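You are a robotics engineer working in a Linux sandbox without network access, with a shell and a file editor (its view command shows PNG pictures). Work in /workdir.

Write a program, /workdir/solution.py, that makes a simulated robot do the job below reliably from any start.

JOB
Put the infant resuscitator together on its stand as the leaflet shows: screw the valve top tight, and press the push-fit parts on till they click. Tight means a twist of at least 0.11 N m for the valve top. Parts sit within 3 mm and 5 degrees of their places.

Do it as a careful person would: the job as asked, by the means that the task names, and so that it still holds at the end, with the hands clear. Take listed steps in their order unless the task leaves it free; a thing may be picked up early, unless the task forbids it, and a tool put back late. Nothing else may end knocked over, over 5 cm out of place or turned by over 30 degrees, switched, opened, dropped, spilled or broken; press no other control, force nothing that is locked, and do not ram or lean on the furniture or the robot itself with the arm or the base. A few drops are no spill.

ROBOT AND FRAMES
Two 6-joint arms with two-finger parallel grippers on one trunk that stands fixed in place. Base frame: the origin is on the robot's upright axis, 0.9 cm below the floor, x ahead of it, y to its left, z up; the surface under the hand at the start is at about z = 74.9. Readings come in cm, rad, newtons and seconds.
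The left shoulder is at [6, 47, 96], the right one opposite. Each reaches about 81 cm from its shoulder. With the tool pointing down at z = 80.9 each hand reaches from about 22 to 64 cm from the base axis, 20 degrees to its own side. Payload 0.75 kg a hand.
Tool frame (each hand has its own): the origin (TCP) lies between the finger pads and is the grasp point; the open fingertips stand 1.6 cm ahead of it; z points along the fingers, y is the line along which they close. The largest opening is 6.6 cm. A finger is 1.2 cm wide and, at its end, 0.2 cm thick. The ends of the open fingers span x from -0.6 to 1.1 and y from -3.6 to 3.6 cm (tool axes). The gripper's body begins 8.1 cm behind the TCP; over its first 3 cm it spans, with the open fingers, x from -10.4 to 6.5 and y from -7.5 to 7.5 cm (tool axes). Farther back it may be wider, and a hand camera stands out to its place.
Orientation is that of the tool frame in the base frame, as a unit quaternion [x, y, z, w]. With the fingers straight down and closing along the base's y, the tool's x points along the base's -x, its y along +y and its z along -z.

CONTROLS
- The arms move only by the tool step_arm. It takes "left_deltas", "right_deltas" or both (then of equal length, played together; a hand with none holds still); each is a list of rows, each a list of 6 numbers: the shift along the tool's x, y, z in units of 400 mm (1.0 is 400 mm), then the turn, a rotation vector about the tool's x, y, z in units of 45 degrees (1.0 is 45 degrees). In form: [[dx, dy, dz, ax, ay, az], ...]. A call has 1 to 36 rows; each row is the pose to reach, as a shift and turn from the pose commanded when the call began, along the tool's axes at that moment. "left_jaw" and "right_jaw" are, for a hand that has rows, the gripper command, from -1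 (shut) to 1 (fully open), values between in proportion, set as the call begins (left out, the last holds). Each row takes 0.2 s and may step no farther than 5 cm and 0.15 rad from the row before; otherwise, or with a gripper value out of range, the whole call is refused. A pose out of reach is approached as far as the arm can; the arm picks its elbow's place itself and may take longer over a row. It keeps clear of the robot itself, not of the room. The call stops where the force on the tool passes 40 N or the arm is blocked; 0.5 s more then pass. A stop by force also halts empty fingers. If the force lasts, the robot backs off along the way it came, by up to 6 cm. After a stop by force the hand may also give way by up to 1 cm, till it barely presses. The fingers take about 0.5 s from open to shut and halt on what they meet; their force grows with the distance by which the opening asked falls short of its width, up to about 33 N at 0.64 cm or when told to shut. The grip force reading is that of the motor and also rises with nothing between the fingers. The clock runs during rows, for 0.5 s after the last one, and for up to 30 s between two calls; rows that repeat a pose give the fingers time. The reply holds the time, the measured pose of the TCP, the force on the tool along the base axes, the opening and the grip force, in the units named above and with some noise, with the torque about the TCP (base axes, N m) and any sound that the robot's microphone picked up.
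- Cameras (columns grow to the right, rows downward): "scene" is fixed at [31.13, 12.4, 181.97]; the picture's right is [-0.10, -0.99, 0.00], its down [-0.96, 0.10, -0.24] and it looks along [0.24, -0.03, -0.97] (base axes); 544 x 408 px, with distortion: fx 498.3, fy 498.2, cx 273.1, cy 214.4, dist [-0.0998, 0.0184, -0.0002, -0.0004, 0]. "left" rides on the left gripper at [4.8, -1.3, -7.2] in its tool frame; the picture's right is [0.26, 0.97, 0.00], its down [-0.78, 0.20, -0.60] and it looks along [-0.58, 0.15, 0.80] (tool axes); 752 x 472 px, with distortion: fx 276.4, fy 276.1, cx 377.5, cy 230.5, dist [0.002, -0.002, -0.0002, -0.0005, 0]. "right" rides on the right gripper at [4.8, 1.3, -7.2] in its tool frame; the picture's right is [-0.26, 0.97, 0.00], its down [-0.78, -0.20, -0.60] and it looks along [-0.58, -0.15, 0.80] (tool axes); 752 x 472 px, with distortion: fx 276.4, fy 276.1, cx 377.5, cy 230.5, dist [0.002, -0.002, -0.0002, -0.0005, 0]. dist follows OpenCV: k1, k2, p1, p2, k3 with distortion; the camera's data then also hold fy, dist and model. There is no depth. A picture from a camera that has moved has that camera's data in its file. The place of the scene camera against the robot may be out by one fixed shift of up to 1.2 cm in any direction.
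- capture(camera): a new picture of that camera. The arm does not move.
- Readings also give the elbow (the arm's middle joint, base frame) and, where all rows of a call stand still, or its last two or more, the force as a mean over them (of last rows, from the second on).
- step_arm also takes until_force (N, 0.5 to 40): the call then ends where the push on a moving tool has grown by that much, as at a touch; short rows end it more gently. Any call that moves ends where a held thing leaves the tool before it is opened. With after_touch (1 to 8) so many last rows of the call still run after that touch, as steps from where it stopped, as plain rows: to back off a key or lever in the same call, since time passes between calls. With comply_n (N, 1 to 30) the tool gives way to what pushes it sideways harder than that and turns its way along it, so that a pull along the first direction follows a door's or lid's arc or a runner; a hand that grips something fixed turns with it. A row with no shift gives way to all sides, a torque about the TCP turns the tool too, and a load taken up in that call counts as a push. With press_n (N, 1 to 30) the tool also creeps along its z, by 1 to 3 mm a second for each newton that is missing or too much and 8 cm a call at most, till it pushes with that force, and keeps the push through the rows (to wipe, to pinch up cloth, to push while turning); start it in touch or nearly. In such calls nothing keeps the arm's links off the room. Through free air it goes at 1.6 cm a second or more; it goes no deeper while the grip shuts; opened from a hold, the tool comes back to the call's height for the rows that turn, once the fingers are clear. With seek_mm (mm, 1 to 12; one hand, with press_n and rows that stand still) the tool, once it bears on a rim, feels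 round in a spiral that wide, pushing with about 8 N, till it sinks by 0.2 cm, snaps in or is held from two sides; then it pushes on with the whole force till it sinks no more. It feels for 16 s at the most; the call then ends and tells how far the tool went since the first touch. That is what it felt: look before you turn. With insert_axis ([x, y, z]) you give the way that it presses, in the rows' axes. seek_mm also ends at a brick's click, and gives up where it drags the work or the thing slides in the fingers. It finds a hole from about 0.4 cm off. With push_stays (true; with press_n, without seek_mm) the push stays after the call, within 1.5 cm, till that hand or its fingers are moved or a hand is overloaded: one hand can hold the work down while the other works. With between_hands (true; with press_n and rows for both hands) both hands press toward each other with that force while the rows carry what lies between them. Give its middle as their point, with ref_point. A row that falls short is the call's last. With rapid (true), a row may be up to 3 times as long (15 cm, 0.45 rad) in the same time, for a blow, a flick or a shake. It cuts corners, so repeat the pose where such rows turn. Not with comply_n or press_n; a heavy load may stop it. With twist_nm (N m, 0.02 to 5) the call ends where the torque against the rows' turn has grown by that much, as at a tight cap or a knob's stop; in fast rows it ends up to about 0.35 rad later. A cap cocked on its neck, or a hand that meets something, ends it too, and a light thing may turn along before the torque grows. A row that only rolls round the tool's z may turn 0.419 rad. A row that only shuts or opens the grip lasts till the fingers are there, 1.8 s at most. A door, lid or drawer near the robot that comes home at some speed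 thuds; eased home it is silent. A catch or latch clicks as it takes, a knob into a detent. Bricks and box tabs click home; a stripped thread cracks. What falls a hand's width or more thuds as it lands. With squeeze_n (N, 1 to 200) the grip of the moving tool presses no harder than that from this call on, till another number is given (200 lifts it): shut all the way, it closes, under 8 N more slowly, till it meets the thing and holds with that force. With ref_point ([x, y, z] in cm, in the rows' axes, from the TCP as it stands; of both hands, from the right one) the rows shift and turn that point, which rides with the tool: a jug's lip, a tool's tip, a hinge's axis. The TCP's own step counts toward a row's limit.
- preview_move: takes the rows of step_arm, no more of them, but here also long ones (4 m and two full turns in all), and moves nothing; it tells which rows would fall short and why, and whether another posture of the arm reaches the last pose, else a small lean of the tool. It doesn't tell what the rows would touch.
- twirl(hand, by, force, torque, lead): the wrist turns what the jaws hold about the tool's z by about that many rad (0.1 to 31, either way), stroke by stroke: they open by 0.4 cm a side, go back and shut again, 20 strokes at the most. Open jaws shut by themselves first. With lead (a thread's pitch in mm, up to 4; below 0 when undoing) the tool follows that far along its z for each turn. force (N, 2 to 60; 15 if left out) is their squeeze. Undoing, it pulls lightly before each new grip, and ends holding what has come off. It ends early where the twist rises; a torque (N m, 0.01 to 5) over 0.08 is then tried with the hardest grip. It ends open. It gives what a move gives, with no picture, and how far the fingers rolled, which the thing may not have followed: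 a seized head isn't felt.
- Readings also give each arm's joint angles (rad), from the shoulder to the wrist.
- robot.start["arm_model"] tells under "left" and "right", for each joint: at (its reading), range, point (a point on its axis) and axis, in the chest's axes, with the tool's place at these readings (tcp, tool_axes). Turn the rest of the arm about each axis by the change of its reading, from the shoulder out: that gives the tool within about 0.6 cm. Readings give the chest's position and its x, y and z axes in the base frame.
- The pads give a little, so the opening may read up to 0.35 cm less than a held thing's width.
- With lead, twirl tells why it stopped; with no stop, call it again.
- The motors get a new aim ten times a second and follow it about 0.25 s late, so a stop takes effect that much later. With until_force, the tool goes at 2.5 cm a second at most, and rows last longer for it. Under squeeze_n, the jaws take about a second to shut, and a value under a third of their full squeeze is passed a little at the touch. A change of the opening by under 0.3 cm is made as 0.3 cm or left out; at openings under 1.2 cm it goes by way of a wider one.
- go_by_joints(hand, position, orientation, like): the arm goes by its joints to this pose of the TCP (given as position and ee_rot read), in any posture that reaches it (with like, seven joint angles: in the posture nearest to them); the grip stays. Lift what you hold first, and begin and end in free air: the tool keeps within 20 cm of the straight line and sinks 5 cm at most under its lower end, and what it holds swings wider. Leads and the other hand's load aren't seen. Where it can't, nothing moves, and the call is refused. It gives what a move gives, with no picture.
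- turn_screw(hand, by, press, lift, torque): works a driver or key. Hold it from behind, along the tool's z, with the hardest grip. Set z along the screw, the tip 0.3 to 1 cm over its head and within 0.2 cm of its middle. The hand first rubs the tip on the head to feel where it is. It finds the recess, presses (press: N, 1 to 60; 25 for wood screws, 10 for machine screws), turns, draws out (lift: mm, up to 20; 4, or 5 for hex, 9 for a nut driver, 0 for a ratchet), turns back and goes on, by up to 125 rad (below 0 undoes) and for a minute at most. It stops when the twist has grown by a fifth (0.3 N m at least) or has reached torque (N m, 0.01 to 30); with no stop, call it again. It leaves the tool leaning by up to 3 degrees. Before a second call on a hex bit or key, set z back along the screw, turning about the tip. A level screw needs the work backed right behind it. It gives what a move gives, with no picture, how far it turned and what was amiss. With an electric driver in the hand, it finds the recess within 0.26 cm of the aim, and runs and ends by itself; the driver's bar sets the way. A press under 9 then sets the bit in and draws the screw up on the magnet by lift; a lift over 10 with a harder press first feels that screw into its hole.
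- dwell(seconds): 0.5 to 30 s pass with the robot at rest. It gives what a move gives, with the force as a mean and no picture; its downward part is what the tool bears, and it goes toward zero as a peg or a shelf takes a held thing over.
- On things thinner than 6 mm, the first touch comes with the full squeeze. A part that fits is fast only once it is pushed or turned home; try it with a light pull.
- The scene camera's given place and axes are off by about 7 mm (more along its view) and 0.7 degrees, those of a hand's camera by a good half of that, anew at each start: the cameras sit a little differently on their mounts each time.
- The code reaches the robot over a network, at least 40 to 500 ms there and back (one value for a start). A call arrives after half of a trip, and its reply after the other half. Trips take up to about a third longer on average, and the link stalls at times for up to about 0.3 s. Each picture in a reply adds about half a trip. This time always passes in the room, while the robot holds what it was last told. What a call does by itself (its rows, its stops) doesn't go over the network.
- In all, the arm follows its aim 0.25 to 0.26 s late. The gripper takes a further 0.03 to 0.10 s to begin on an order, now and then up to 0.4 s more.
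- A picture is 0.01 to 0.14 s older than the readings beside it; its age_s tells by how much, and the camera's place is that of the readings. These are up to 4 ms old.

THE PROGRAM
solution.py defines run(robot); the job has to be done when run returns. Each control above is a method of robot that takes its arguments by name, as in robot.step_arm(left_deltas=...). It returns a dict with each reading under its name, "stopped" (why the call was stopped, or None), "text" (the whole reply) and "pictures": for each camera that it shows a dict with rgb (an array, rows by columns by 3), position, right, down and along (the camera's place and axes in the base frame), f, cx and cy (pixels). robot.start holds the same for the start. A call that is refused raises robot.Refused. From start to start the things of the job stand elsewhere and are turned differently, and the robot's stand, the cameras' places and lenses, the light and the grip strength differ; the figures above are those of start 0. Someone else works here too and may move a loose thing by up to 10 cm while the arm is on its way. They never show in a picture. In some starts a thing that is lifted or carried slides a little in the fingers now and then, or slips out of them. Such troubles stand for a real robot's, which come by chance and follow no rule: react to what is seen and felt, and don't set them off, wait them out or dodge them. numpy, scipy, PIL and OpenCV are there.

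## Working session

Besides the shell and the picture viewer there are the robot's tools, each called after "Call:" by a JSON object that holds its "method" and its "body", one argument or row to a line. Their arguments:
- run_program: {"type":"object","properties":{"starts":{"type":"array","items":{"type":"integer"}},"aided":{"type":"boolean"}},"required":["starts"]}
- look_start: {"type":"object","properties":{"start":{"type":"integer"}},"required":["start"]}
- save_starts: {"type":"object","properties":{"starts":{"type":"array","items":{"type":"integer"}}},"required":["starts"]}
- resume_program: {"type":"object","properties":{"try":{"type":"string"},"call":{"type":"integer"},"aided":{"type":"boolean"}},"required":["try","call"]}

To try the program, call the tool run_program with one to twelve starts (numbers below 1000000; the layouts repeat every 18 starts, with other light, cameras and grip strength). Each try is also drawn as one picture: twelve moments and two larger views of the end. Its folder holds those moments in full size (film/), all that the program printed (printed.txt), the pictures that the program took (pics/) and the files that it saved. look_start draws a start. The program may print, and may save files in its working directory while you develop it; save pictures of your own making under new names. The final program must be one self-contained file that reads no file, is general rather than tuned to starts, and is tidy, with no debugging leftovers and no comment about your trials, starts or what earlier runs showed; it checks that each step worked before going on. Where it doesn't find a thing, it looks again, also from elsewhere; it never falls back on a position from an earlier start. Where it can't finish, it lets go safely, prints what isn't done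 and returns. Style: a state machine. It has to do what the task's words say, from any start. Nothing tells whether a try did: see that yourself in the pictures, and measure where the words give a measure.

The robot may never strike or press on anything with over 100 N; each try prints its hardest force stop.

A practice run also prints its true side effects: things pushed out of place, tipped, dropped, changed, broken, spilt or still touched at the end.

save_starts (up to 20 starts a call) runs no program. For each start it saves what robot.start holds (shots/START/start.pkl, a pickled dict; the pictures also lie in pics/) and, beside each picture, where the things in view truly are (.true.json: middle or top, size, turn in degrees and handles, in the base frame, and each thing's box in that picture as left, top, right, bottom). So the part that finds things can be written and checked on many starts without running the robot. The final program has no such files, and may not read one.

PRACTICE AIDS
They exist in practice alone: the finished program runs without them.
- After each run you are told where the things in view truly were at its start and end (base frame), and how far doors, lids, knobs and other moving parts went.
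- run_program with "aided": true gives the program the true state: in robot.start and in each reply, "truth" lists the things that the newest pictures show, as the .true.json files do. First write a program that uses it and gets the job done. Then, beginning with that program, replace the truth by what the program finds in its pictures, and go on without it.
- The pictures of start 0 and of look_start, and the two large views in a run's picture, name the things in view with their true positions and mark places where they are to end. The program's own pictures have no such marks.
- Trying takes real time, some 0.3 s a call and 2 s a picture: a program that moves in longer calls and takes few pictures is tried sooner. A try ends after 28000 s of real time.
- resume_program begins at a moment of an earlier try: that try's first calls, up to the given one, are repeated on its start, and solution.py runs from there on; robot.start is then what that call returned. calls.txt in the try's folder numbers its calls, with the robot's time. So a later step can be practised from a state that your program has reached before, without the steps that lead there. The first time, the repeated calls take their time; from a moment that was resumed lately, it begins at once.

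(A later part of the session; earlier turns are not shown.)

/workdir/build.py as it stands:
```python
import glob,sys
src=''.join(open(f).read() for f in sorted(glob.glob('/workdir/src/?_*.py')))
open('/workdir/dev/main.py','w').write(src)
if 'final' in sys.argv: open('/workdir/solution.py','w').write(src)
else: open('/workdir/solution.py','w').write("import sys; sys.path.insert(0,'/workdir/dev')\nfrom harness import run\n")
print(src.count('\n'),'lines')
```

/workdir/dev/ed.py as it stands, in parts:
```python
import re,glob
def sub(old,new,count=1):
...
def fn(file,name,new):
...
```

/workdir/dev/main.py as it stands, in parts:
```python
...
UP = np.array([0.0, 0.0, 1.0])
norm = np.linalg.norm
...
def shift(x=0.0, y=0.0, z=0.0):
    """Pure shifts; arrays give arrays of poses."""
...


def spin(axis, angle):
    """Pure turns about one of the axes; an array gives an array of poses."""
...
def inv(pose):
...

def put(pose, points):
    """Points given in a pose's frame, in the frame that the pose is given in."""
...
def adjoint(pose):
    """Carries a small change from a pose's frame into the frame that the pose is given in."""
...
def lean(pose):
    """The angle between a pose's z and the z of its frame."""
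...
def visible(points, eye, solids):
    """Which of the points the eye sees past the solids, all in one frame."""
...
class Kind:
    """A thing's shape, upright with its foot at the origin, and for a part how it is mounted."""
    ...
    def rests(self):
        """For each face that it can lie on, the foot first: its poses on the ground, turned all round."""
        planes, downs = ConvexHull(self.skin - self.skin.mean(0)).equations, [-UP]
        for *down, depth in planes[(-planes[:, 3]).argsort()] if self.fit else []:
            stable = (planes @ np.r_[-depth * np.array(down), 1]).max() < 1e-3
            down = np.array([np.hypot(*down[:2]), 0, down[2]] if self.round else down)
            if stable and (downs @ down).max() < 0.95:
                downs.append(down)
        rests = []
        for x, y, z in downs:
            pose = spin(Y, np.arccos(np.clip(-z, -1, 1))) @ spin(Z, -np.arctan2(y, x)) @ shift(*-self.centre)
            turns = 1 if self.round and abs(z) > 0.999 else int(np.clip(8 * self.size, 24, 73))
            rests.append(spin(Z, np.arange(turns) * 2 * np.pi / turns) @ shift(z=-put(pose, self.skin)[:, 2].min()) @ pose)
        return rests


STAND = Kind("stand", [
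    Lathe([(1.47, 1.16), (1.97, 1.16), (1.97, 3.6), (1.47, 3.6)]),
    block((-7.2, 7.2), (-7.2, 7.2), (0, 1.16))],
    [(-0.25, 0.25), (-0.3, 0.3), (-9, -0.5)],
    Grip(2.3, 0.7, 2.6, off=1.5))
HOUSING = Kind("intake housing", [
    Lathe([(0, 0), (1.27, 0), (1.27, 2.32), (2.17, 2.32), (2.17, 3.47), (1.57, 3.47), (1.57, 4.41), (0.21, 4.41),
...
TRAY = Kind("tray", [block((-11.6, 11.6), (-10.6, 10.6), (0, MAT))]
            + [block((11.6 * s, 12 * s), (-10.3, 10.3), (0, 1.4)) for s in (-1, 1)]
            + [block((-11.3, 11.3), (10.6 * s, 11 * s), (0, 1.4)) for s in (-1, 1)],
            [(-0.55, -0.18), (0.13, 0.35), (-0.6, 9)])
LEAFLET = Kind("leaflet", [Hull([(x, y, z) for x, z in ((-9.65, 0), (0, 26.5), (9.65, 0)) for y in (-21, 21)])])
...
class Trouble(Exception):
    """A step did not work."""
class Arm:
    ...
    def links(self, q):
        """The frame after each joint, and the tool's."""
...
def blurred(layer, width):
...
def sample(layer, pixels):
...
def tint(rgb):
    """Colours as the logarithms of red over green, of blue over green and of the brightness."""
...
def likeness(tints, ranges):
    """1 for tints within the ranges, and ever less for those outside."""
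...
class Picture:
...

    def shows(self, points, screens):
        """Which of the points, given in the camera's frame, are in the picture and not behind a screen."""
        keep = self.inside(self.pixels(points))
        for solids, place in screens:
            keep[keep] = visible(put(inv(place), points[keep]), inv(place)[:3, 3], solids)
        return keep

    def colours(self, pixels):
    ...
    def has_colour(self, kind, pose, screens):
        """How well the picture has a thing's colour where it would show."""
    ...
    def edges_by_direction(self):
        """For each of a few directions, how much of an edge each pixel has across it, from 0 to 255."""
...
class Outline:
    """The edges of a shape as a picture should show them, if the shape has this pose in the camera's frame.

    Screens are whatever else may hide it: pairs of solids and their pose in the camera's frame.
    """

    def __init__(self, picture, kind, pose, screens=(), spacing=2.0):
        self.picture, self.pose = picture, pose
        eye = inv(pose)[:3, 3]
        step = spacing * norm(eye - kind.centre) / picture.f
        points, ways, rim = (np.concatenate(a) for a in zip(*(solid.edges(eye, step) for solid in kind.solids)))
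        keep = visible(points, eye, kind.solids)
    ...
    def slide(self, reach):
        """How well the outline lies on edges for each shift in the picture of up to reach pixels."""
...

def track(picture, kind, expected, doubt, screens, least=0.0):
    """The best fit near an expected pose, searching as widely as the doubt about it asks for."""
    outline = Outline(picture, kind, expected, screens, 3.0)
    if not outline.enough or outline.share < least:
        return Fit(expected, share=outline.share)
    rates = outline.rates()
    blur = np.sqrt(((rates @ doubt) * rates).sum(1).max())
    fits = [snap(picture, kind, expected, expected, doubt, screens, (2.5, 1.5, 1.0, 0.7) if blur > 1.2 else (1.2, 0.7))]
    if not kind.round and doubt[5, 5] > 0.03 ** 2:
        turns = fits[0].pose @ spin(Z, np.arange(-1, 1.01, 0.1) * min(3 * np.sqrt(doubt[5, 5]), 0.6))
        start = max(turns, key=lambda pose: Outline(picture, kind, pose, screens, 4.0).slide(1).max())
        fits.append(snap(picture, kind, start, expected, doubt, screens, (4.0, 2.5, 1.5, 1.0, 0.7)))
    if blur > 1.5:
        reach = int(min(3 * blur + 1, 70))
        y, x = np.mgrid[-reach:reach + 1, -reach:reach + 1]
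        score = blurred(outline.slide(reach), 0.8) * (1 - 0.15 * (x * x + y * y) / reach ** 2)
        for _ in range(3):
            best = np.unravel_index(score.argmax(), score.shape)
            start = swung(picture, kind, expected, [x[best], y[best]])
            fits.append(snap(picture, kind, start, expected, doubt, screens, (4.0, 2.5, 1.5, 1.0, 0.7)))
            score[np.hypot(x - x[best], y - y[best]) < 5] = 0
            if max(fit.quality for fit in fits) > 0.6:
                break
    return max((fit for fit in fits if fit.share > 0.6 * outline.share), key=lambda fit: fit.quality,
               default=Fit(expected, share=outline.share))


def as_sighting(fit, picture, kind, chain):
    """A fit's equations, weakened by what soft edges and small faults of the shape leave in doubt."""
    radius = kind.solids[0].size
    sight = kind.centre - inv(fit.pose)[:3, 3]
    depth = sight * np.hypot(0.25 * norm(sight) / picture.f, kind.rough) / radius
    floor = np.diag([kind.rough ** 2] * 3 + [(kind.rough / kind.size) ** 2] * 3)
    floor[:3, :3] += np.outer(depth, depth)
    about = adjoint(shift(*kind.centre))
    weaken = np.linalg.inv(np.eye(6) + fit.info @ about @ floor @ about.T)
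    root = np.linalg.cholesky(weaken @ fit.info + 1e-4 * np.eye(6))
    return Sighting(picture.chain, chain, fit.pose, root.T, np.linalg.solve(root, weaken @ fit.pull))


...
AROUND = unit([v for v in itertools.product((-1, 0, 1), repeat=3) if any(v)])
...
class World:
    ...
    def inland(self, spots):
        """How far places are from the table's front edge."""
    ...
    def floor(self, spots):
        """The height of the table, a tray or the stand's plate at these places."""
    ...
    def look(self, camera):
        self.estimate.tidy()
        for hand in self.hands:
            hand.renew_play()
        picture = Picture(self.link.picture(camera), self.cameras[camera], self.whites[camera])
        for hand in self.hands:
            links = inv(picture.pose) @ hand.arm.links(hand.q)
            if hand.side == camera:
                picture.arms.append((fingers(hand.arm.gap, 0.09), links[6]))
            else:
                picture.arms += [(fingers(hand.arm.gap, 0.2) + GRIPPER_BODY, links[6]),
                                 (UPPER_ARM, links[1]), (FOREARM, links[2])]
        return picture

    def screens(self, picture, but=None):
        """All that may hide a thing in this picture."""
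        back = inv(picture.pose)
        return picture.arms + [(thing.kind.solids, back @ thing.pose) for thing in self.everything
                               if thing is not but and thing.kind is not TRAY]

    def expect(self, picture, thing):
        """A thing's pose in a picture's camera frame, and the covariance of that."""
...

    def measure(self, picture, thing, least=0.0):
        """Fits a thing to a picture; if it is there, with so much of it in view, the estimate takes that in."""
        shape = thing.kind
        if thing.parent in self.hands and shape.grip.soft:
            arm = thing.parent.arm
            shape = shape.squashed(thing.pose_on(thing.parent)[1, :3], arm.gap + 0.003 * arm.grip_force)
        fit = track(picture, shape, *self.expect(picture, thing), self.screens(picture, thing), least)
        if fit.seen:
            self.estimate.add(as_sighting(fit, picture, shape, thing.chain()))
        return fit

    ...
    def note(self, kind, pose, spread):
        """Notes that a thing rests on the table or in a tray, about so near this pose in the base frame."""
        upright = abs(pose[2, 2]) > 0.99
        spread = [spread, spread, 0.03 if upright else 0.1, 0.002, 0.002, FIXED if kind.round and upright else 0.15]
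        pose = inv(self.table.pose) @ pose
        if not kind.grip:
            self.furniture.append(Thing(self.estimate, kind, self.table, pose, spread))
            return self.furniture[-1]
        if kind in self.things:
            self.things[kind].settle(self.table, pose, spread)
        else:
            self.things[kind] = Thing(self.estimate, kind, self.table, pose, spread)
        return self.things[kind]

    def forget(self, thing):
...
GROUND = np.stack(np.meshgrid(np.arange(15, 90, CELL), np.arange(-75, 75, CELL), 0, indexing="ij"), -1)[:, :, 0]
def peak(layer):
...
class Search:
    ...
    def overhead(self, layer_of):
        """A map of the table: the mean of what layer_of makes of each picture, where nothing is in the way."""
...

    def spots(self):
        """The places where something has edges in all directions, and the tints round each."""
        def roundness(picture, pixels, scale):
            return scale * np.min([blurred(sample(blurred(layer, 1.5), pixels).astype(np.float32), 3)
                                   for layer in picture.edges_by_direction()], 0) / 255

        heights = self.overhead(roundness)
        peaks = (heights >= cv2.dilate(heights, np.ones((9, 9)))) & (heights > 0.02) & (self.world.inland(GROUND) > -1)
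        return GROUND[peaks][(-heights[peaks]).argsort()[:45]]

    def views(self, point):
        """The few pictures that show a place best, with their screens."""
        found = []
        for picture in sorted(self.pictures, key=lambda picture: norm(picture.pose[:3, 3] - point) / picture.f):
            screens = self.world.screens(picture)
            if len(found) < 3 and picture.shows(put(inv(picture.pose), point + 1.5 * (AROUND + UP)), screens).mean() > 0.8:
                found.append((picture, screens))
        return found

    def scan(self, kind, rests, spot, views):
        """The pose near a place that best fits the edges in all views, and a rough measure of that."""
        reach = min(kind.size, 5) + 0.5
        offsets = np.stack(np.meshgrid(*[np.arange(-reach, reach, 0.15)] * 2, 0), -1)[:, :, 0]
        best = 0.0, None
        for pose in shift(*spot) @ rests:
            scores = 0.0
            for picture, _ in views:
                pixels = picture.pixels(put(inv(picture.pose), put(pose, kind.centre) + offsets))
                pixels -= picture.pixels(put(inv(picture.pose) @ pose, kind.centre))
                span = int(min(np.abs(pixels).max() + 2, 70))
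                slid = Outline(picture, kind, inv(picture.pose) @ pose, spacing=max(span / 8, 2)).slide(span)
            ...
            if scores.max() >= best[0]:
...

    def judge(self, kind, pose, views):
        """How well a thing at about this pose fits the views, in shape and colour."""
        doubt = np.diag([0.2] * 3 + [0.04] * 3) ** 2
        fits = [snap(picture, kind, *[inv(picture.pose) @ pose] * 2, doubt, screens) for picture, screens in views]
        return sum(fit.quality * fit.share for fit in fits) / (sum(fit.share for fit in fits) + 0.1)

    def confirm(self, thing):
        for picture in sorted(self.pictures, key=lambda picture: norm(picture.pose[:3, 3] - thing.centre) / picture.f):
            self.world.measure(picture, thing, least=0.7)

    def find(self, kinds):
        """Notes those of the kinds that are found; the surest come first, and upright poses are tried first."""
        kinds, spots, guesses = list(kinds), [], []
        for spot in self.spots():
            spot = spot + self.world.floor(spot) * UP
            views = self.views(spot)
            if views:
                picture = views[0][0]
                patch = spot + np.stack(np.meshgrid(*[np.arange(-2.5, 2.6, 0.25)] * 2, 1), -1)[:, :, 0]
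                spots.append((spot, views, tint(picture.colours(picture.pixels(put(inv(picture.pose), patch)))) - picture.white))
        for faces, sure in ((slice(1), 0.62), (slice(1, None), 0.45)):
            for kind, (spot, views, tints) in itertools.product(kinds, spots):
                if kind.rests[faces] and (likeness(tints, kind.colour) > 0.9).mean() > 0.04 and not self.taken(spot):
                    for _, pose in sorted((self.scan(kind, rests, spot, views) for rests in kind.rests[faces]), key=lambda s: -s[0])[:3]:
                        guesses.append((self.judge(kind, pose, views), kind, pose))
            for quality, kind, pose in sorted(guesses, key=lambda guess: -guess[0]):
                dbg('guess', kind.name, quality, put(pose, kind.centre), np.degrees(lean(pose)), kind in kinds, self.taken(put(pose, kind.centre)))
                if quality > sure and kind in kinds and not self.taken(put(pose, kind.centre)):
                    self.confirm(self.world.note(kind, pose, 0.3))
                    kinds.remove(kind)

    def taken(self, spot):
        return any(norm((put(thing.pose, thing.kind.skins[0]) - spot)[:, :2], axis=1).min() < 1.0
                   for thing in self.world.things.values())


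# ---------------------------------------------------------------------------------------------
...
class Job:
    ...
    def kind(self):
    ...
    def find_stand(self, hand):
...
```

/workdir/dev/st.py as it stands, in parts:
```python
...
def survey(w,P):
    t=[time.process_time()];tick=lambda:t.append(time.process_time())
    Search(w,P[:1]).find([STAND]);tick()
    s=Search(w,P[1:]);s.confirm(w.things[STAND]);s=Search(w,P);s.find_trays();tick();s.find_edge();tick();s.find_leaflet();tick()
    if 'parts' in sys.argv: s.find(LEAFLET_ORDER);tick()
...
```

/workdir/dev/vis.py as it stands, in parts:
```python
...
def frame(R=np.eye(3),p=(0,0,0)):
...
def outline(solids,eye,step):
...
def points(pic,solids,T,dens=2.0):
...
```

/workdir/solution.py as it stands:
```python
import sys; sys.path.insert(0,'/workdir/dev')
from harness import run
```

```bash
cd /workdir/dev && python - <<'E'
from ed import *
fn('g','judge','''
    def judge(self, kind, pose, views):
        """How well a thing at about this pose fits the views, in shape and colour."""
        fits = []
        for picture, screens in views:
            carried = adjoint(inv(pose) @ self.world.table.pose)
            doubt = carried @ self.world.expect(picture, self.world.table)[1] @ carried.T + np.diag([0.2] * 3 + [0.04] * 3) ** 2
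            fits.append(track(picture, kind, inv(picture.pose) @ pose, doubt, screens))
        return sum(fit.quality * fit.share for fit in fits) / (sum(fit.share for fit in fits) + 0.1)
''')
sub('''    def taken(self, spot):''','''    def find_stand(self):
        """The pale plate hardly shows, so the black socket is looked for first."""
        self.find([SOCKET])
        if SOCKET not in self.world.things:
            raise Trouble("the stand is not to be found")
        socket = self.world.things[SOCKET]
        self.world.forget(socket)
        views = self.views(socket.centre)
        pose = self.scan(STAND, spin(Z, np.arange(0, np.pi / 2, 0.04)), socket.pose[:3, 3], views, 0.5)[1]
        self.confirm(self.world.note(STAND, pose, 0.3))

    def taken(self, spot):''')
sub('''    def scan(self, kind, rests, spot, views):''','''    def scan(self, kind, rests, spot, views, reach):''')
sub('''        reach = min(kind.size, 5) + 0.5
''','')
sub('''                    for _, pose in sorted((self.scan(kind, rests, spot, views) for rests in kind.rests[faces]), key=lambda s: -s[0])[:3]:
                        guesses.append((self.judge(kind, pose, views), kind, pose))
''','''                    scans = [self.scan(kind, rests, spot, views, kind.size + 0.5) for rests in kind.rests[faces]]
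                    scans.sort(key=lambda scan: -scan[0])
                    guesses += [(self.judge(kind, pose, views), kind, pose) for _, pose in scans[:3]]
''')
sub("self.world.note(kind, pose, 0.3))\n                    kinds","self.world.note(kind, pose, 3.0 if kind is SOCKET else 0.4))\n                    kinds")
sub("        if not kind.grip:\n            self.furn","        if kind in (TRAY, LEAFLET):\n            self.furn")
sub('''HOUSING = Kind(''','''SOCKET = Kind("socket", STAND.solids[:1], STAND.colour)
HOUSING = Kind(''')
sub('''            pose = spin(Y, np.arccos(np.clip(-z, -1, 1))) @ spin(Z, -np.arctan2(y, x)) @ shift(*-self.centre)
''','''            pose = spin(Y, np.arccos(np.clip(-z, -1, 1))) @ spin(Z, -np.arctan2(y, x))
            pose = shift(*-put(pose, self.centre)[:2], max(-put(pose, self.skin)[:, 2].min(), 0)) @ pose
''')
sub(" @ shift(z=-put(pose, self.skin)[:, 2].min()) @ pose)"," @ pose)")
E
cd .. && python build.py && cd dev && sed -i 's/    Search(w,P\[:1\]).find(\[STAND\]);tick()/    s=Search(w,P);s.find_stand();tick()/; s/s=Search(w,P\[1:\]);s.confirm(w.things\[STAND\]);s=Search(w,P);//' st.py && python st.py 'range(13)' v | awk '!s[$0]++' | grep -v 'tray 0.[0789]' | awk '$1!="guess" || $3>0.42'
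```

```text
2080 lines
start0/ stand [ 0.9 -0.3 -1.1] -0  tray [-0.2 -0.7  0. ] -0  tray [-0.1  0.3  0. ] 0  aflet [ 0.7 -0.3 -0. ] 0  edge 30 3/0
    guess socket 0.84 [56.48 14.63 76.38] 0.0 True False
    guess socket 0.54 [38.48 36.28 76.38] 0.0 False False
    guess socket 0.84 [56.48 14.63 76.38] 0.0 False True
start1/ stand [ 0.2 -0.4 -1.2] -1  tray [-0.3 -0.4 -0. ] 0  tray [ 0.   0.6 -0. ] -0  aflet [ 0.5 -0.4  0. ] -1  edge 27 -5/-1
    guess socket 0.87 [ 40.78 -11.92  76.38] 0.0 True False
    guess socket 0.53 [56.83 29.98 76.38] 0.0 False False
    guess socket 0.53 [56.98 29.83 76.38] 0.0 False False
    guess socket 0.44 [57.68 21.68 76.38] 0.0 False False
    guess socket 0.87 [ 40.78 -11.92  76.38] 0.0 False True
start2/ stand [ 1.4  0.3 -0.9] -0  tray [-0.2 -0.4 -0. ] 0  tray [-0.1  0.6 -0. ] -0  aflet [0.8 0.1 0. ] 2  edge 28 -13/-12
    guess socket 0.85 [ 51.98 -10.37  76.38] 0.0 True False
    guess socket 0.85 [ 51.98 -10.37  76.38] 0.0 False False
start3/ stand [ 0.9  0.5 -0.6] 1  tray [-0.3 -0.2  0. ] 0  tray [-0.1  0.3  0. ] 0  aflet [ 0.6  0.  -0. ] 1  edge 28 -9/-10
    guess socket 0.77 [50.63  1.68 76.38] 0.0 True False
    guess socket 0.77 [50.63  1.68 76.38] 0.0 False False
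start4/ stand [ 0.5  0.  -0.7] 0  tray [-0.  -0.3  0. ] 0  tray [-0.1  0.2  0. ] -0  aflet [ 0.6 -0.6 -0. ] -0  edge 29 10/-3
    guess socket 0.85 [50.38  2.73 76.38] 0.0 True False
    guess socket 0.51 [53.78 17.78 76.38] 0.0 False False
    guess socket 0.48 [76.98  3.88 76.38] 0.0 False False
    guess socket 0.48 [77.08  3.93 76.38] 0.0 False False
    guess socket 0.47 [ 75.53 -27.47  76.38] 0.0 False False
    guess socket 0.85 [50.38  2.73 76.38] 0.0 False True
    tray 0.28437915
start5/ stand [ 0.9 -0.1 -0.2] 0  tray [-0.3  0.2  0. ] 0  tray [-0.3  0.1  0. ] 0  aflet [ 0.8  0.2 -0. ] 1  edge 27 -7/-3
    guess socket 0.84 [ 49.53 -12.07  76.38] 0.0 True False
    guess socket 0.51 [61.08 25.43 76.38] 0.0 False False
    guess socket 0.49 [ 42.33 -50.22  76.38] 0.0 False False
    guess socket 0.84 [ 49.53 -12.07  76.38] 0.0 False True
start6/ stand [ 0.9 -0.4 -0.2] -0  tray [-0.4 -0.2  0. ] -1  tray [0.  0.5 0. ] -0  aflet [ 0.2 -0.9  0.1] -1  edge 34 -15/-23
    guess socket 0.83 [ 59.13 -13.52  76.38] 0.0 True False
    guess socket 0.53 [53.88 23.48 76.38] 0.0 False False
    guess socket 0.47 [ 88.73 -18.72  76.38] 0.0 False False
    guess socket 0.45 [ 85.68 -47.97  76.38] 0.0 False False
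    guess socket 0.44 [ 79.18 -13.27  76.38] 0.0 False False
    guess socket 0.83 [ 59.13 -13.52  76.38] 0.0 False True
start7/ stand [-0.1  0.1 -1.3] 0  tray [-0.  -0.2 -0. ] -0  tray [-0.3  0.3 -0. ] 1  aflet [0.4 0.2 0. ] 1  edge 27 14/11
    guess socket 0.83 [50.13  3.28 76.38] 0.0 True False
    guess socket 0.53 [39.98 26.43 76.38] 0.0 False False
    guess socket 0.5 [41.18 27.13 76.38] 0.0 False False
    guess socket 0.47 [ 73.03 -21.77  76.38] 0.0 False False
    guess socket 0.45 [ 84.73 -17.62  76.38] 0.0 False False
    guess socket 0.83 [50.13  3.28 76.38] 0.0 False True
start8/ stand [ 0.2 -0.3 -1.2] 0  tray [-0.2 -0.7  0. ] 0  tray [-0.1  0.5  0. ] 0  aflet [ 0.5  0.2 -0. ] 1  edge 29 -2/-1
    guess socket 0.84 [51.48  1.73 76.38] 0.0 True False
    guess socket 0.56 [37.63 44.28 76.38] 0.0 False False
    guess socket 0.43 [ 55.78 -38.27  76.38] 0.0 False False
    guess socket 0.84 [51.48  1.73 76.38] 0.0 False True
    tray 0.114551894
start9/ stand [ 1.2 -0.8 -0.7] -1  tray [0.  0.6 0. ] -1  tray [-0.6 -0.1  0. ] -1  aflet [ 0.5 -0.3 -0. ] 1  edge 20 -10/-6
    guess socket 0.85 [46.63 -0.42 76.38] 0.0 True False
    guess socket 0.85 [47.08 -7.62 76.38] 0.0 False False
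    guess socket 0.5 [31.28 29.13 76.38] 0.0 False False
    guess socket 0.46 [ 37.63 -43.37  76.38] 0.0 False False
    guess socket 0.85 [46.63 -0.42 76.38] 0.0 False False
start10/ stand [ 0.7  0.2 -1.5] 0  tray [-0.1 -0.6  0. ] 1  tray [-0.3  0.6  0. ] 0  aflet [ 0.9 -0.2 -0. ] -1  edge 25 -4/-13
    guess socket 0.82 [43.83 -0.87 76.38] 0.0 True False
    guess socket 0.82 [43.83 -0.87 76.38] 0.0 False False
start11/ stand [-0.5 -0.  -0.9] -0  tray [-0.4 -0.8  0. ] -0  tray [0.3 0.5 0. ] -1  aflet [ 0.6 -1.3  0.1] -1  edge 30 -3/-8
    guess socket 0.86 [48.73  2.43 76.38] 0.0 True False
    guess socket 0.48 [ 75.33 -33.97  76.38] 0.0 False False
    guess socket 0.86 [48.73  2.43 76.38] 0.0 False False
 stand [ 1.8 -0.1 -0.6] 0  tray [-0.4 -0.1  0. ] 1  tray [-0.7  0.8 -0. ] 1  aflet [ 0.5 -0.9 -0. ] -0  edge 32 -14/-19
    guess socket 0.89 [58.33 -9.47 76.38] 0.0 True False
    guess socket 0.85 [ 53.68 -14.87  76.38] 0.0 False False
    guess socket 0.61 [45.43 18.58 76.38] 0.0 False False
    guess socket 0.54 [ 75.48 -18.67  76.38] 0.0 False False
    guess socket 0.45 [ 37.83 -38.22  76.38] 0.0 False False
    guess socket 0.45 [ 68.48 -48.52  76.38] 0.0 False False
    guess socket 0.44 [ 58.83 -49.17  76.38] 0.0 False False
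    guess socket 0.43 [ 71.88 -46.47  76.38] 0.0 False False
    guess socket 0.43 [ 69.03 -52.57  76.38] 0.0 False False
    guess socket 0.89 [58.33 -9.47 76.38] 0.0 False False
[5.32 1.79 0.57 2.02]
```

```bash
cd /workdir/dev && python - <<'E'
from ed import *
sub("np.hypot(0.25 * norm(sight) / picture.f, kind.rough)","np.hypot(max(0.25, norm(sight) / 60) * norm(sight) / picture.f, kind.rough)")
sub("def measure(self, picture, thing, least=0.0):","def measure(self, picture, thing, strict=False):")
sub("if it is there, with so much of it in view, the estimate takes that in.","if it is there, the estimate takes that in.")
sub('''self.screens(picture, thing), least)
        if fit.seen:''','''self.screens(picture, thing))
        if fit.quality > 0.58 and fit.share > 0.7 if strict else fit.seen:''')
sub("screens, least=0.0):","screens):")
sub(" or outline.share < least","")
sub("least=0.7","strict=True")
E
cd .. && python build.py && cd dev && (python st.py 'range(7)' parts > /tmp/a & python st.py 'range(7,13)' parts > /tmp/b; wait; cat /tmp/a /tmp/b | sed 's/ tray[^t]*tray[^a]*//')
```

```text
2080 lines
start0/ stand [ 0.3 -0.1  0. ] -0   disc [-0.1 -0.1 -0.5] 0 TILT180aflet [ 0.5 -0.5 -0. ] 0  edge 30 3/0
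start1/ stand [-0.2 -0.3 -0.5] -0 aflet [ 0.6 -0.5  0.1] -1  edge 26 -5/-1
start2/ stand [ 0.7  0.2 -0.3] 0   body [ 0.4 -0.1 -0.7] 0  bag [ 0.6  0.2 -0.7] 0 aflet [ 0.6 -0.5  0.1] -0  edge 28 -13/-12
start3/ stand [0.2 0.2 0.1] 1 aflet [ 0.5  0.2 -0. ] 1  edge 28 -10/-10
start4/ stand [ 0.2 -0.1 -0. ] -0 aflet [ 0.5  0.1 -0. ] 0  edge 29 10/-3 MISSING pressure limiter
start5/ stand [0.3 0.3 0.1] 1 aflet [ 0.9  0.7 -0. ] 1  edge 26 -7/-3 MISSING pressure limiter
start6/ stand [ 0.3 -0.4  0. ] -0   body [ 0.8 -0.3 -0.4] -11 aflet [ 0.3 -0.5  0.1] 1  edge 33 -15/-23
[ 6.63  2.52  0.6   2.26 65.66]
start7/ stand [-0.4  0.1  0.5] 0  erter [ 0.5  0.3 -0.8] -1   ring [ 0.5  0.4 -1.2] 0   mask [ 0.6  0.  -1.3] 0  using [ 0.2  0.3 -1.6] 0   body [ 0.7 -0.  -1.6] 0  e top [ 0.7  0.2 -1.6] 0  bag [ 0.3  0.5 -1.7] 0  miter [ 0.   0.5 -1.2] 0 TILT90aflet [0.2 0.5 0. ] 1  edge 27 14/11
start8/ stand [-0.  -0.5 -0.6] 0 aflet [ 0.3  0.4 -0. ] 1  edge 29 -2/-1
start9/ stand [0.4 0.1 0.9] -0  using [ 0.5 -0.2 -0.9] 0  e top [ 0.   0.2 -0.9] 0   body [ 0.4 -0.2 -0.9] -1  bag [ 0.6 -0.6 -0.8] 0 aflet [ 0.7  0.3 -0. ] 1  edge 19 -0/-6
start10/ stand [ 0.2  0.4 -0.5] 0  e top [ 0.3 -0.6 -0.5] 0  miter [ 0.8 -0.1 -0.3] 0 aflet [ 0.9 -0.8 -0. ] 0  edge 25 -4/-13
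start11/ stand [-0.7 -0.2  0.1] -0  using [ 0.5 -0.2 -0.7] 0   body [ 0.5 -0.2 -0.6] -0  bag [ 0.5 -0.1 -0.6] 0 aflet [0.2 0.  0.1] -1  edge 30 -3/-8
 stand [ 1.   0.5 -0.5] 1  bag [-0.8  0.4  0.2] 0 aflet [ 0.7 -0.7 -0. ] 1  edge 32 -14/-19
[ 6.84  3.04  0.63  2.26 66.14]
```

```bash
cd /workdir/dev && (python st.py '[4,5]' parts v > /tmp/a & python -m cProfile -s cumtime st.py '[7]' parts v > /tmp/b; wait; cat /tmp/a | grep -E 'start|limiter'; grep -E 'start|guess|tray' /tmp/b | grep -v '\.py'| awk '{k=$0; sub(/ (True|False).*/,"",k)} !s[k]++' | head -32| cut -c1-200; grep -E 'main.py' /tmp/b | head -14)
```

```text
start4/ stand [ 0.2 -0.1 -0. ] -0  tray [-0.2  0.2  0. ] 0  tray [ 0.1 -0.1  0. ] -1  aflet [ 0.5  0.1 -0. ] 0  edge 29 10/-3 MISSING pressure limiter
start5/ stand [0.3 0.3 0.1] 1  tray [-0.3 -0.1 -0. ] 1  tray [0.2 0.1 0. ] 1  aflet [ 0.9  0.7 -0. ] 1  edge 26 -7/-3 MISSING pressure limiter
start7/ stand [-0.4  0.1  0.5] 0  erter [ 0.5  0.3 -0.8] -1   ring [ 0.5  0.4 -1.2] 0   mask [ 0.6  0.  -1.3] 0  using [ 0.2  0.3 -1.6] 0   body [ 0.7 -0.  -1.6] 0  e top [ 0.7  0.2 -1.6] 0  bag [ 0.3
    guess socket 0.83 [50.13  3.28 76.38] 0.0 True False
    guess socket 0.53 [39.98 26.43 76.38] 0.0 False False
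    guess socket 0.5 [41.18 27.13 76.38] 0.0 False False
    guess socket 0.47 [ 73.03 -21.77  76.38] 0.0 False False
    guess socket 0.45 [ 84.73 -17.62  76.38] 0.0 False False
    guess socket 0.39 [ 48.78 -29.32  76.38] 0.0 False False
    tray 0.8779368
    tray 0.8586769
    tray 0.07491557
    guess lip valve 0.83 [ 56.99 -25.51  74.16] 0.0 True False
    guess intake disc 0.77 [28.29 25.44 72.71] 0.0 True False
    guess exhaust diverter 0.77 [ 55.02 -19.38  73.73] 0.0 True False
    guess membrane ring 0.76 [ 50.78 -34.97  73.46] 0.0 True False
    guess face mask 0.76 [ 42.98 -34.07  74.13] 0.0 True False
    guess intake housing 0.67 [39.22 27.12 75.91] 0.0 True False
    guess valve body 0.66 [47.86 27.46 74.87] 0.0 True False
    guess valve top 0.62 [ 48.98 -28.07  75.4 ] 0.0 True False
    guess valve body 0.61 [48.06 27.71 74.87] 0.0 False True
    guess pressure limiter 0.57 [ 65.82 -20.73  73.53] 0.0 True False
    guess intake housing 0.56 [ 48.62 -28.13  75.91] 0.0 False True
    guess valve body 0.56 [47.81 27.46 74.87] 0.0 False True
    guess exhaust diverter 0.53 [ 48.82 -27.93  73.73] 0.0 False True
    guess membrane ring 0.45 [ 78.33 -59.32  72.66] 0.0 False False
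    guess membrane ring 0.45 [ 78.28 -45.12  72.66] 0.0 False False
    guess membrane ring 0.44 [ 75.93 -62.07  72.66] 0.0 False False
    guess valve top 0.43 [ 55.03 -19.52  75.4 ] 0.0 False True
    guess membrane ring 0.43 [ 71.73 -59.87  72.66] 0.0 False False
    guess exhaust diverter 0.43 [ 42.77 -33.83  72.93] 0.0 False True
    guess membrane ring 0.43 [ 80.53 -60.27  72.66] 0.0 False False
    guess membrane ring 0.42 [ 76.33 -42.02  72.66] 0.0 False False
    guess bag 0.39 [ 42.54 -33.61  78.54] 0.0 True True
        2    0.011    0.006   95.207   47.603 main.py:1478(find)
      717    0.138    0.000   62.674    0.087 main.py:971(track)
      211    0.017    0.000   57.114    0.271 main.py:1465(judge)
    22546    3.381    0.000   54.396    0.002 main.py:884(__init__)
     2551    2.446    0.001   51.730    0.020 main.py:946(snap)
      212    0.835    0.004   30.411    0.143 main.py:1449(scan)
    32320    9.824    0.000   25.961    0.001 main.py:120(edges)
   139383    3.778    0.000   14.649    0.000 main.py:218(visible)
    25660    0.691    0.000   11.103    0.000 main.py:831(shows)
    35781    0.101    0.000   10.664    0.000 main.py:568(locate)
       14    0.001    0.000   10.603    0.757 main.py:1474(confirm)
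      126    0.002    0.000   10.543    0.084 main.py:1109(measure)
    23993    0.261    0.000    9.164    0.000 main.py:601(carry)
    24543    0.028    0.000    9.027    0.000 main.py:814(pose)
```

```bash
cd /workdir/dev && python - <<'E'
from ed import *
fn('g','spots','''
    def spots(self):
        """The places where something has edges in all directions, and how marked each is."""
        def roundness(picture, pixels, scale):
            layers = [blurred(sample(blurred(layer, 1.5), pixels) / np.float32(255), 3) for layer in picture.edges_by_direction()]
            return scale / np.mean(1 / (np.array(layers) + 1e-3), 0)

        marks = self.overhead(roundness)
        peaks = (marks >= cv2.dilate(marks, np.ones((7, 7)))) & (marks > 0.02) & (self.world.inland(GROUND) > -1)
        order = (-marks[peaks]).argsort()[:90]
        spots = GROUND[peaks][order]
        return zip(spots + np.outer(self.world.floor(spots), UP), marks[peaks][order])
''')
fn('g','views','''
    def views(self, point):
        """The few pictures that show a place best, with their screens."""
        found = []
        for picture in sorted(self.pictures, key=lambda picture: norm(picture.pose[:3, 3] - point) / picture.f):
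            screens = self.world.screens(picture)
            if picture.shows(put(inv(picture.pose), point + 1.5 * (AROUND + UP)), screens).mean() > 0.8:
                found.append((picture, screens))
                if len(found) == 3:
                    break
        return found
''')
fn('g','scan','''
    def scan(self, kind, rests, spot, views, reach):
        """A rough measure of the pose near a place that best fits the edges in the views, and that pose."""
        offsets = np.stack(np.meshgrid(*[np.arange(-reach, reach, 0.15)] * 2, 0), -1)[:, :, 0]
        poses, scores = shift(*spot) @ rests, 0.0
        for picture, _ in views[:2]:
            back = inv(picture.pose)
            pixels = picture.pixels(put(back, put(poses[0], kind.centre) + offsets))
            pixels -= picture.pixels(put(back @ poses[0], kind.centre))
            span = int(min(np.abs(pixels).max() + 2, 70))
            slid = [Outline(picture, kind, back @ pose, spacing=max(span / 8, 2)).slide(span) for pose in poses]
            scores += np.array([sample(blurred(cv2.dilate(each, None), 1.0), pixels + span) for each in slid])
        k, i, j = peak(scores)
        pose, (picture, screens) = shift(*offsets[i, j]) @ poses[k], views[0]
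        return scores.max() / len(views[:2]) * picture.has_colour(kind, inv(picture.pose) @ pose, screens), pose
''')
fn('g','find','''
    def find(self, kinds):
        """Notes those of the kinds that are found: the surest first, and upright ones before others."""
        places, guesses, found = [], [], []
        for spot, mark in self.spots():
            views = self.views(spot)
            if views:
                picture = views[0][0]
                patch = spot + np.stack(np.meshgrid(*[np.arange(-2.5, 2.6, 0.25)] * 2, 1), -1)[:, :, 0]
                tints = tint(picture.colours(picture.pixels(put(inv(picture.pose), patch)))) - picture.white
                places.append((spot, views, {kind: mark * min((likeness(tints, kind.colour) ** 4).mean(), 0.25)
                                             for kind in kinds}))
        for faces, most, sure in ((slice(1), 6, 0.62), (slice(1, None), 3, 0.45)):
            places = [place for place in places if not self.taken(place[0])]
            for kind in set(kinds) - set(self.world.things):
                scans = [(*self.scan(kind, rests, spot, views, kind.size + 0.5), views) for rests in kind.rests[faces]
                         for spot, views, _ in sorted(places, key=lambda place: -place[2][kind])[:most]]
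                scans.sort(key=lambda scan: -scan[0])
                guesses += [(self.judge(kind, pose, views), kind, pose) for _, pose, views in scans[:3]]
            for quality, kind, pose in sorted(guesses, key=lambda guess: -guess[0]):
                dbg('guess', kind.name, quality, put(pose, kind.centre), np.degrees(lean(pose)))
                if quality > sure and kind not in self.world.things and not self.taken(put(pose, kind.centre)):
                    found.append(self.world.note(kind, pose, 3.0 if kind is SOCKET else 0.4))
        for thing in found:
            self.confirm(thing)
''')
sub('''            doubt = carried @ self.world.expect(picture, self.world.table)[1] @ carried.T + np.diag([0.2] * 3 + [0.04] * 3) ** 2
            fits.append(track(picture, kind, inv(picture.pose) @ pose, doubt, screens))''',
'''            doubt = carried @ self.world.expect(picture, self.world.table)[1] @ carried.T + np.diag([0.1] * 3 + [0.025] * 3) ** 2
            fits.append(track(picture, kind, inv(picture.pose) @ pose, doubt, screens))''')
sub('''        for solids, place in screens:
            keep[keep] = visible(put(inv(place), points[keep]), inv(place)[:3, 3], solids)
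''','''        for solids, eye in screens:
            keep[keep] = visible(put(eye, points[keep]), eye[:3, 3], solids)
''')
sub("pairs of solids and their pose in the camera's frame.","pairs of solids and the camera's pose in their frame.")
sub("            links = inv(picture.pose) @ hand.arm.links(hand.q)","            links = np.linalg.inv(hand.arm.links(hand.q)) @ picture.pose")
sub('''        back = inv(picture.pose)
        return picture.arms + [(thing.kind.solids, back @ thing.pose) for''','''        eye = picture.pose
        return picture.arms + [(thing.kind.solids, inv(thing.pose) @ eye) for''')
E
cd .. && python build.py && cd dev && (python st.py 'range(7)' parts > /tmp/a & python st.py 'range(7,13)' parts > /tmp/b; wait; cat /tmp/a /tmp/b | sed 's/ tray[^t]*tray[^a]*//; s/aflet.*edge/ e/')
```

```text
2086 lines
start0/ stand [ 0.5 -0.1 -0.2] -0   disc [-0.3  0.2 -0. ] 0 TILT180  body [-2.5 -1.6 -0.2] -95 TILT173 e 30 3/0
start1/ stand [-0.2 -0.3 -0.6] -1  e 26 -5/-1
start2/ stand [ 0.7  0.3 -0.3] 0  e 28 -13/-12 MISSING bag
start7/ stand [-0.3  0.3  0.1] 0  e 27 14/11 MISSING valve body
start8/ stand [-12.8  43.   -1.1] 19   disc [ 12.9 -42.3   0. ] 0  erter [ 12.6 -41.8   0. ] 116   ring [ 13.3 -42.7   0. ] 0   body [ 12.9 -42.4  -0. ] 1   mask [ 13.4 -42.5  -0. ] 0  e top [ 10.9 -42.1  -0.1] 0 TILT180 valve [ 13.1 -42.5   0. ] 0  miter [ 13.2 -42.6  -0. ] 0  using [ 25.9 -84.1  -0. ] 0  e 29 -1/-1 MISSING bag
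start9/ stand [-15.4  32.5   0. ] -21  erter [ 15.4 -32.3   0.1] -1  valve [ 15.2 -32.2   0.1] 0   mask [ 15.4 -32.4   0. ] 0  e top [ 15.3 -32.2  -0. ] 0   body [ 15.4 -31.6  -0. ] -0  miter [ 15.4 -32.4   0.2] 0 TILT56 using [ 29.4 -65.9  -0.9] 0 TILT180 e 18 -0/-6 MISSING intake disc MISSING bag MISSING membrane ring
start10/ stand [ 0.1  0.3 -0.6] 0  erter [-0.2 -1.2 -0. ] 151  e 25 -4/-13
start11/ stand [-0.7 -0.2  0. ] 0  erter [-0.9 -0.5  2. ] -1 TILT90  body [-3.9 -0.1  0. ] 170  e 30 -3/-8 MISSING intake disc
 stand [-12.6  30.6   1.3] 11  erter [ 12.4 -30.3   0.1] 2  valve [ 12.4 -29.8  -0.1] 0   ring [ 12.2 -29.9   0. ] 0   disc [ 11.4 -30.4  -0. ] 0  using [ 11.5 -30.2  -0. ] 0   mask [ 12.5 -30.1  -0. ] 0  e top [ 12.5 -30.4  -0. ] 0  miter [ 12.4 -30.3   0. ] 0  bag [ 11.2 -30.3  -0.2] 0   body [ 11.7 -30.3  -0.2] -179 TILT173 e 30 -14/-19
[ 2.84  2.67  0.65  2.32 17.42]Traceback (most recent call last):
  File "/workdir/dev/st.py", line 26, in <module>
    t=survey(w,P);report(RUNS[i],w,T)
  File "/workdir/dev/st.py", line 6, in survey
    s=Search(w,P);s.find_stand();tick()
                  ~~~~~~~~~~~~^^
  File "/workdir/dev/main.py", line 1510, in find_stand
    raise Trouble("the stand is not to be found")
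main.Trouble: the stand is not to be found
```

```bash
cd /workdir && wc -l src/*.py dev/*.py && ls
```

```text
   228 src/a_geometry.py
   143 src/b_parts.py
   180 src/c_arm.py
   208 src/d_estimate.py
   249 src/e_vision.py
   344 src/f_world.py
   167 src/g_search.py
   567 src/h_job.py
    49 dev/ba.py
     3 dev/cfg.py
    27 dev/col.py
    18 dev/dry.py
    14 dev/ed.py
    18 dev/fing.py
    17 dev/fing2.py
    51 dev/fing3.py
    23 dev/fing4.py
    38 dev/fitshape.py
    14 dev/fm.py
    13 dev/fric.py
   102 dev/harness.py
    25 dev/kinfit.py
    29 dev/kinfit2.py
    18 dev/lag.py
    25 dev/lag2.py
    40 dev/lag3.py
   104 dev/lib.py
  2086 dev/main.py
    17 dev/ortho.py
    14 dev/plot.py
    40 dev/rep.py
    21 dev/shapes0.py
    10 dev/show.py
    30 dev/st.py
    10 dev/surv.py
    19 dev/tab.py
   150 dev/vis.py
  5111 total
build.py
dev
lg
pics
runs
shots
solution.py
src
start0
view
```

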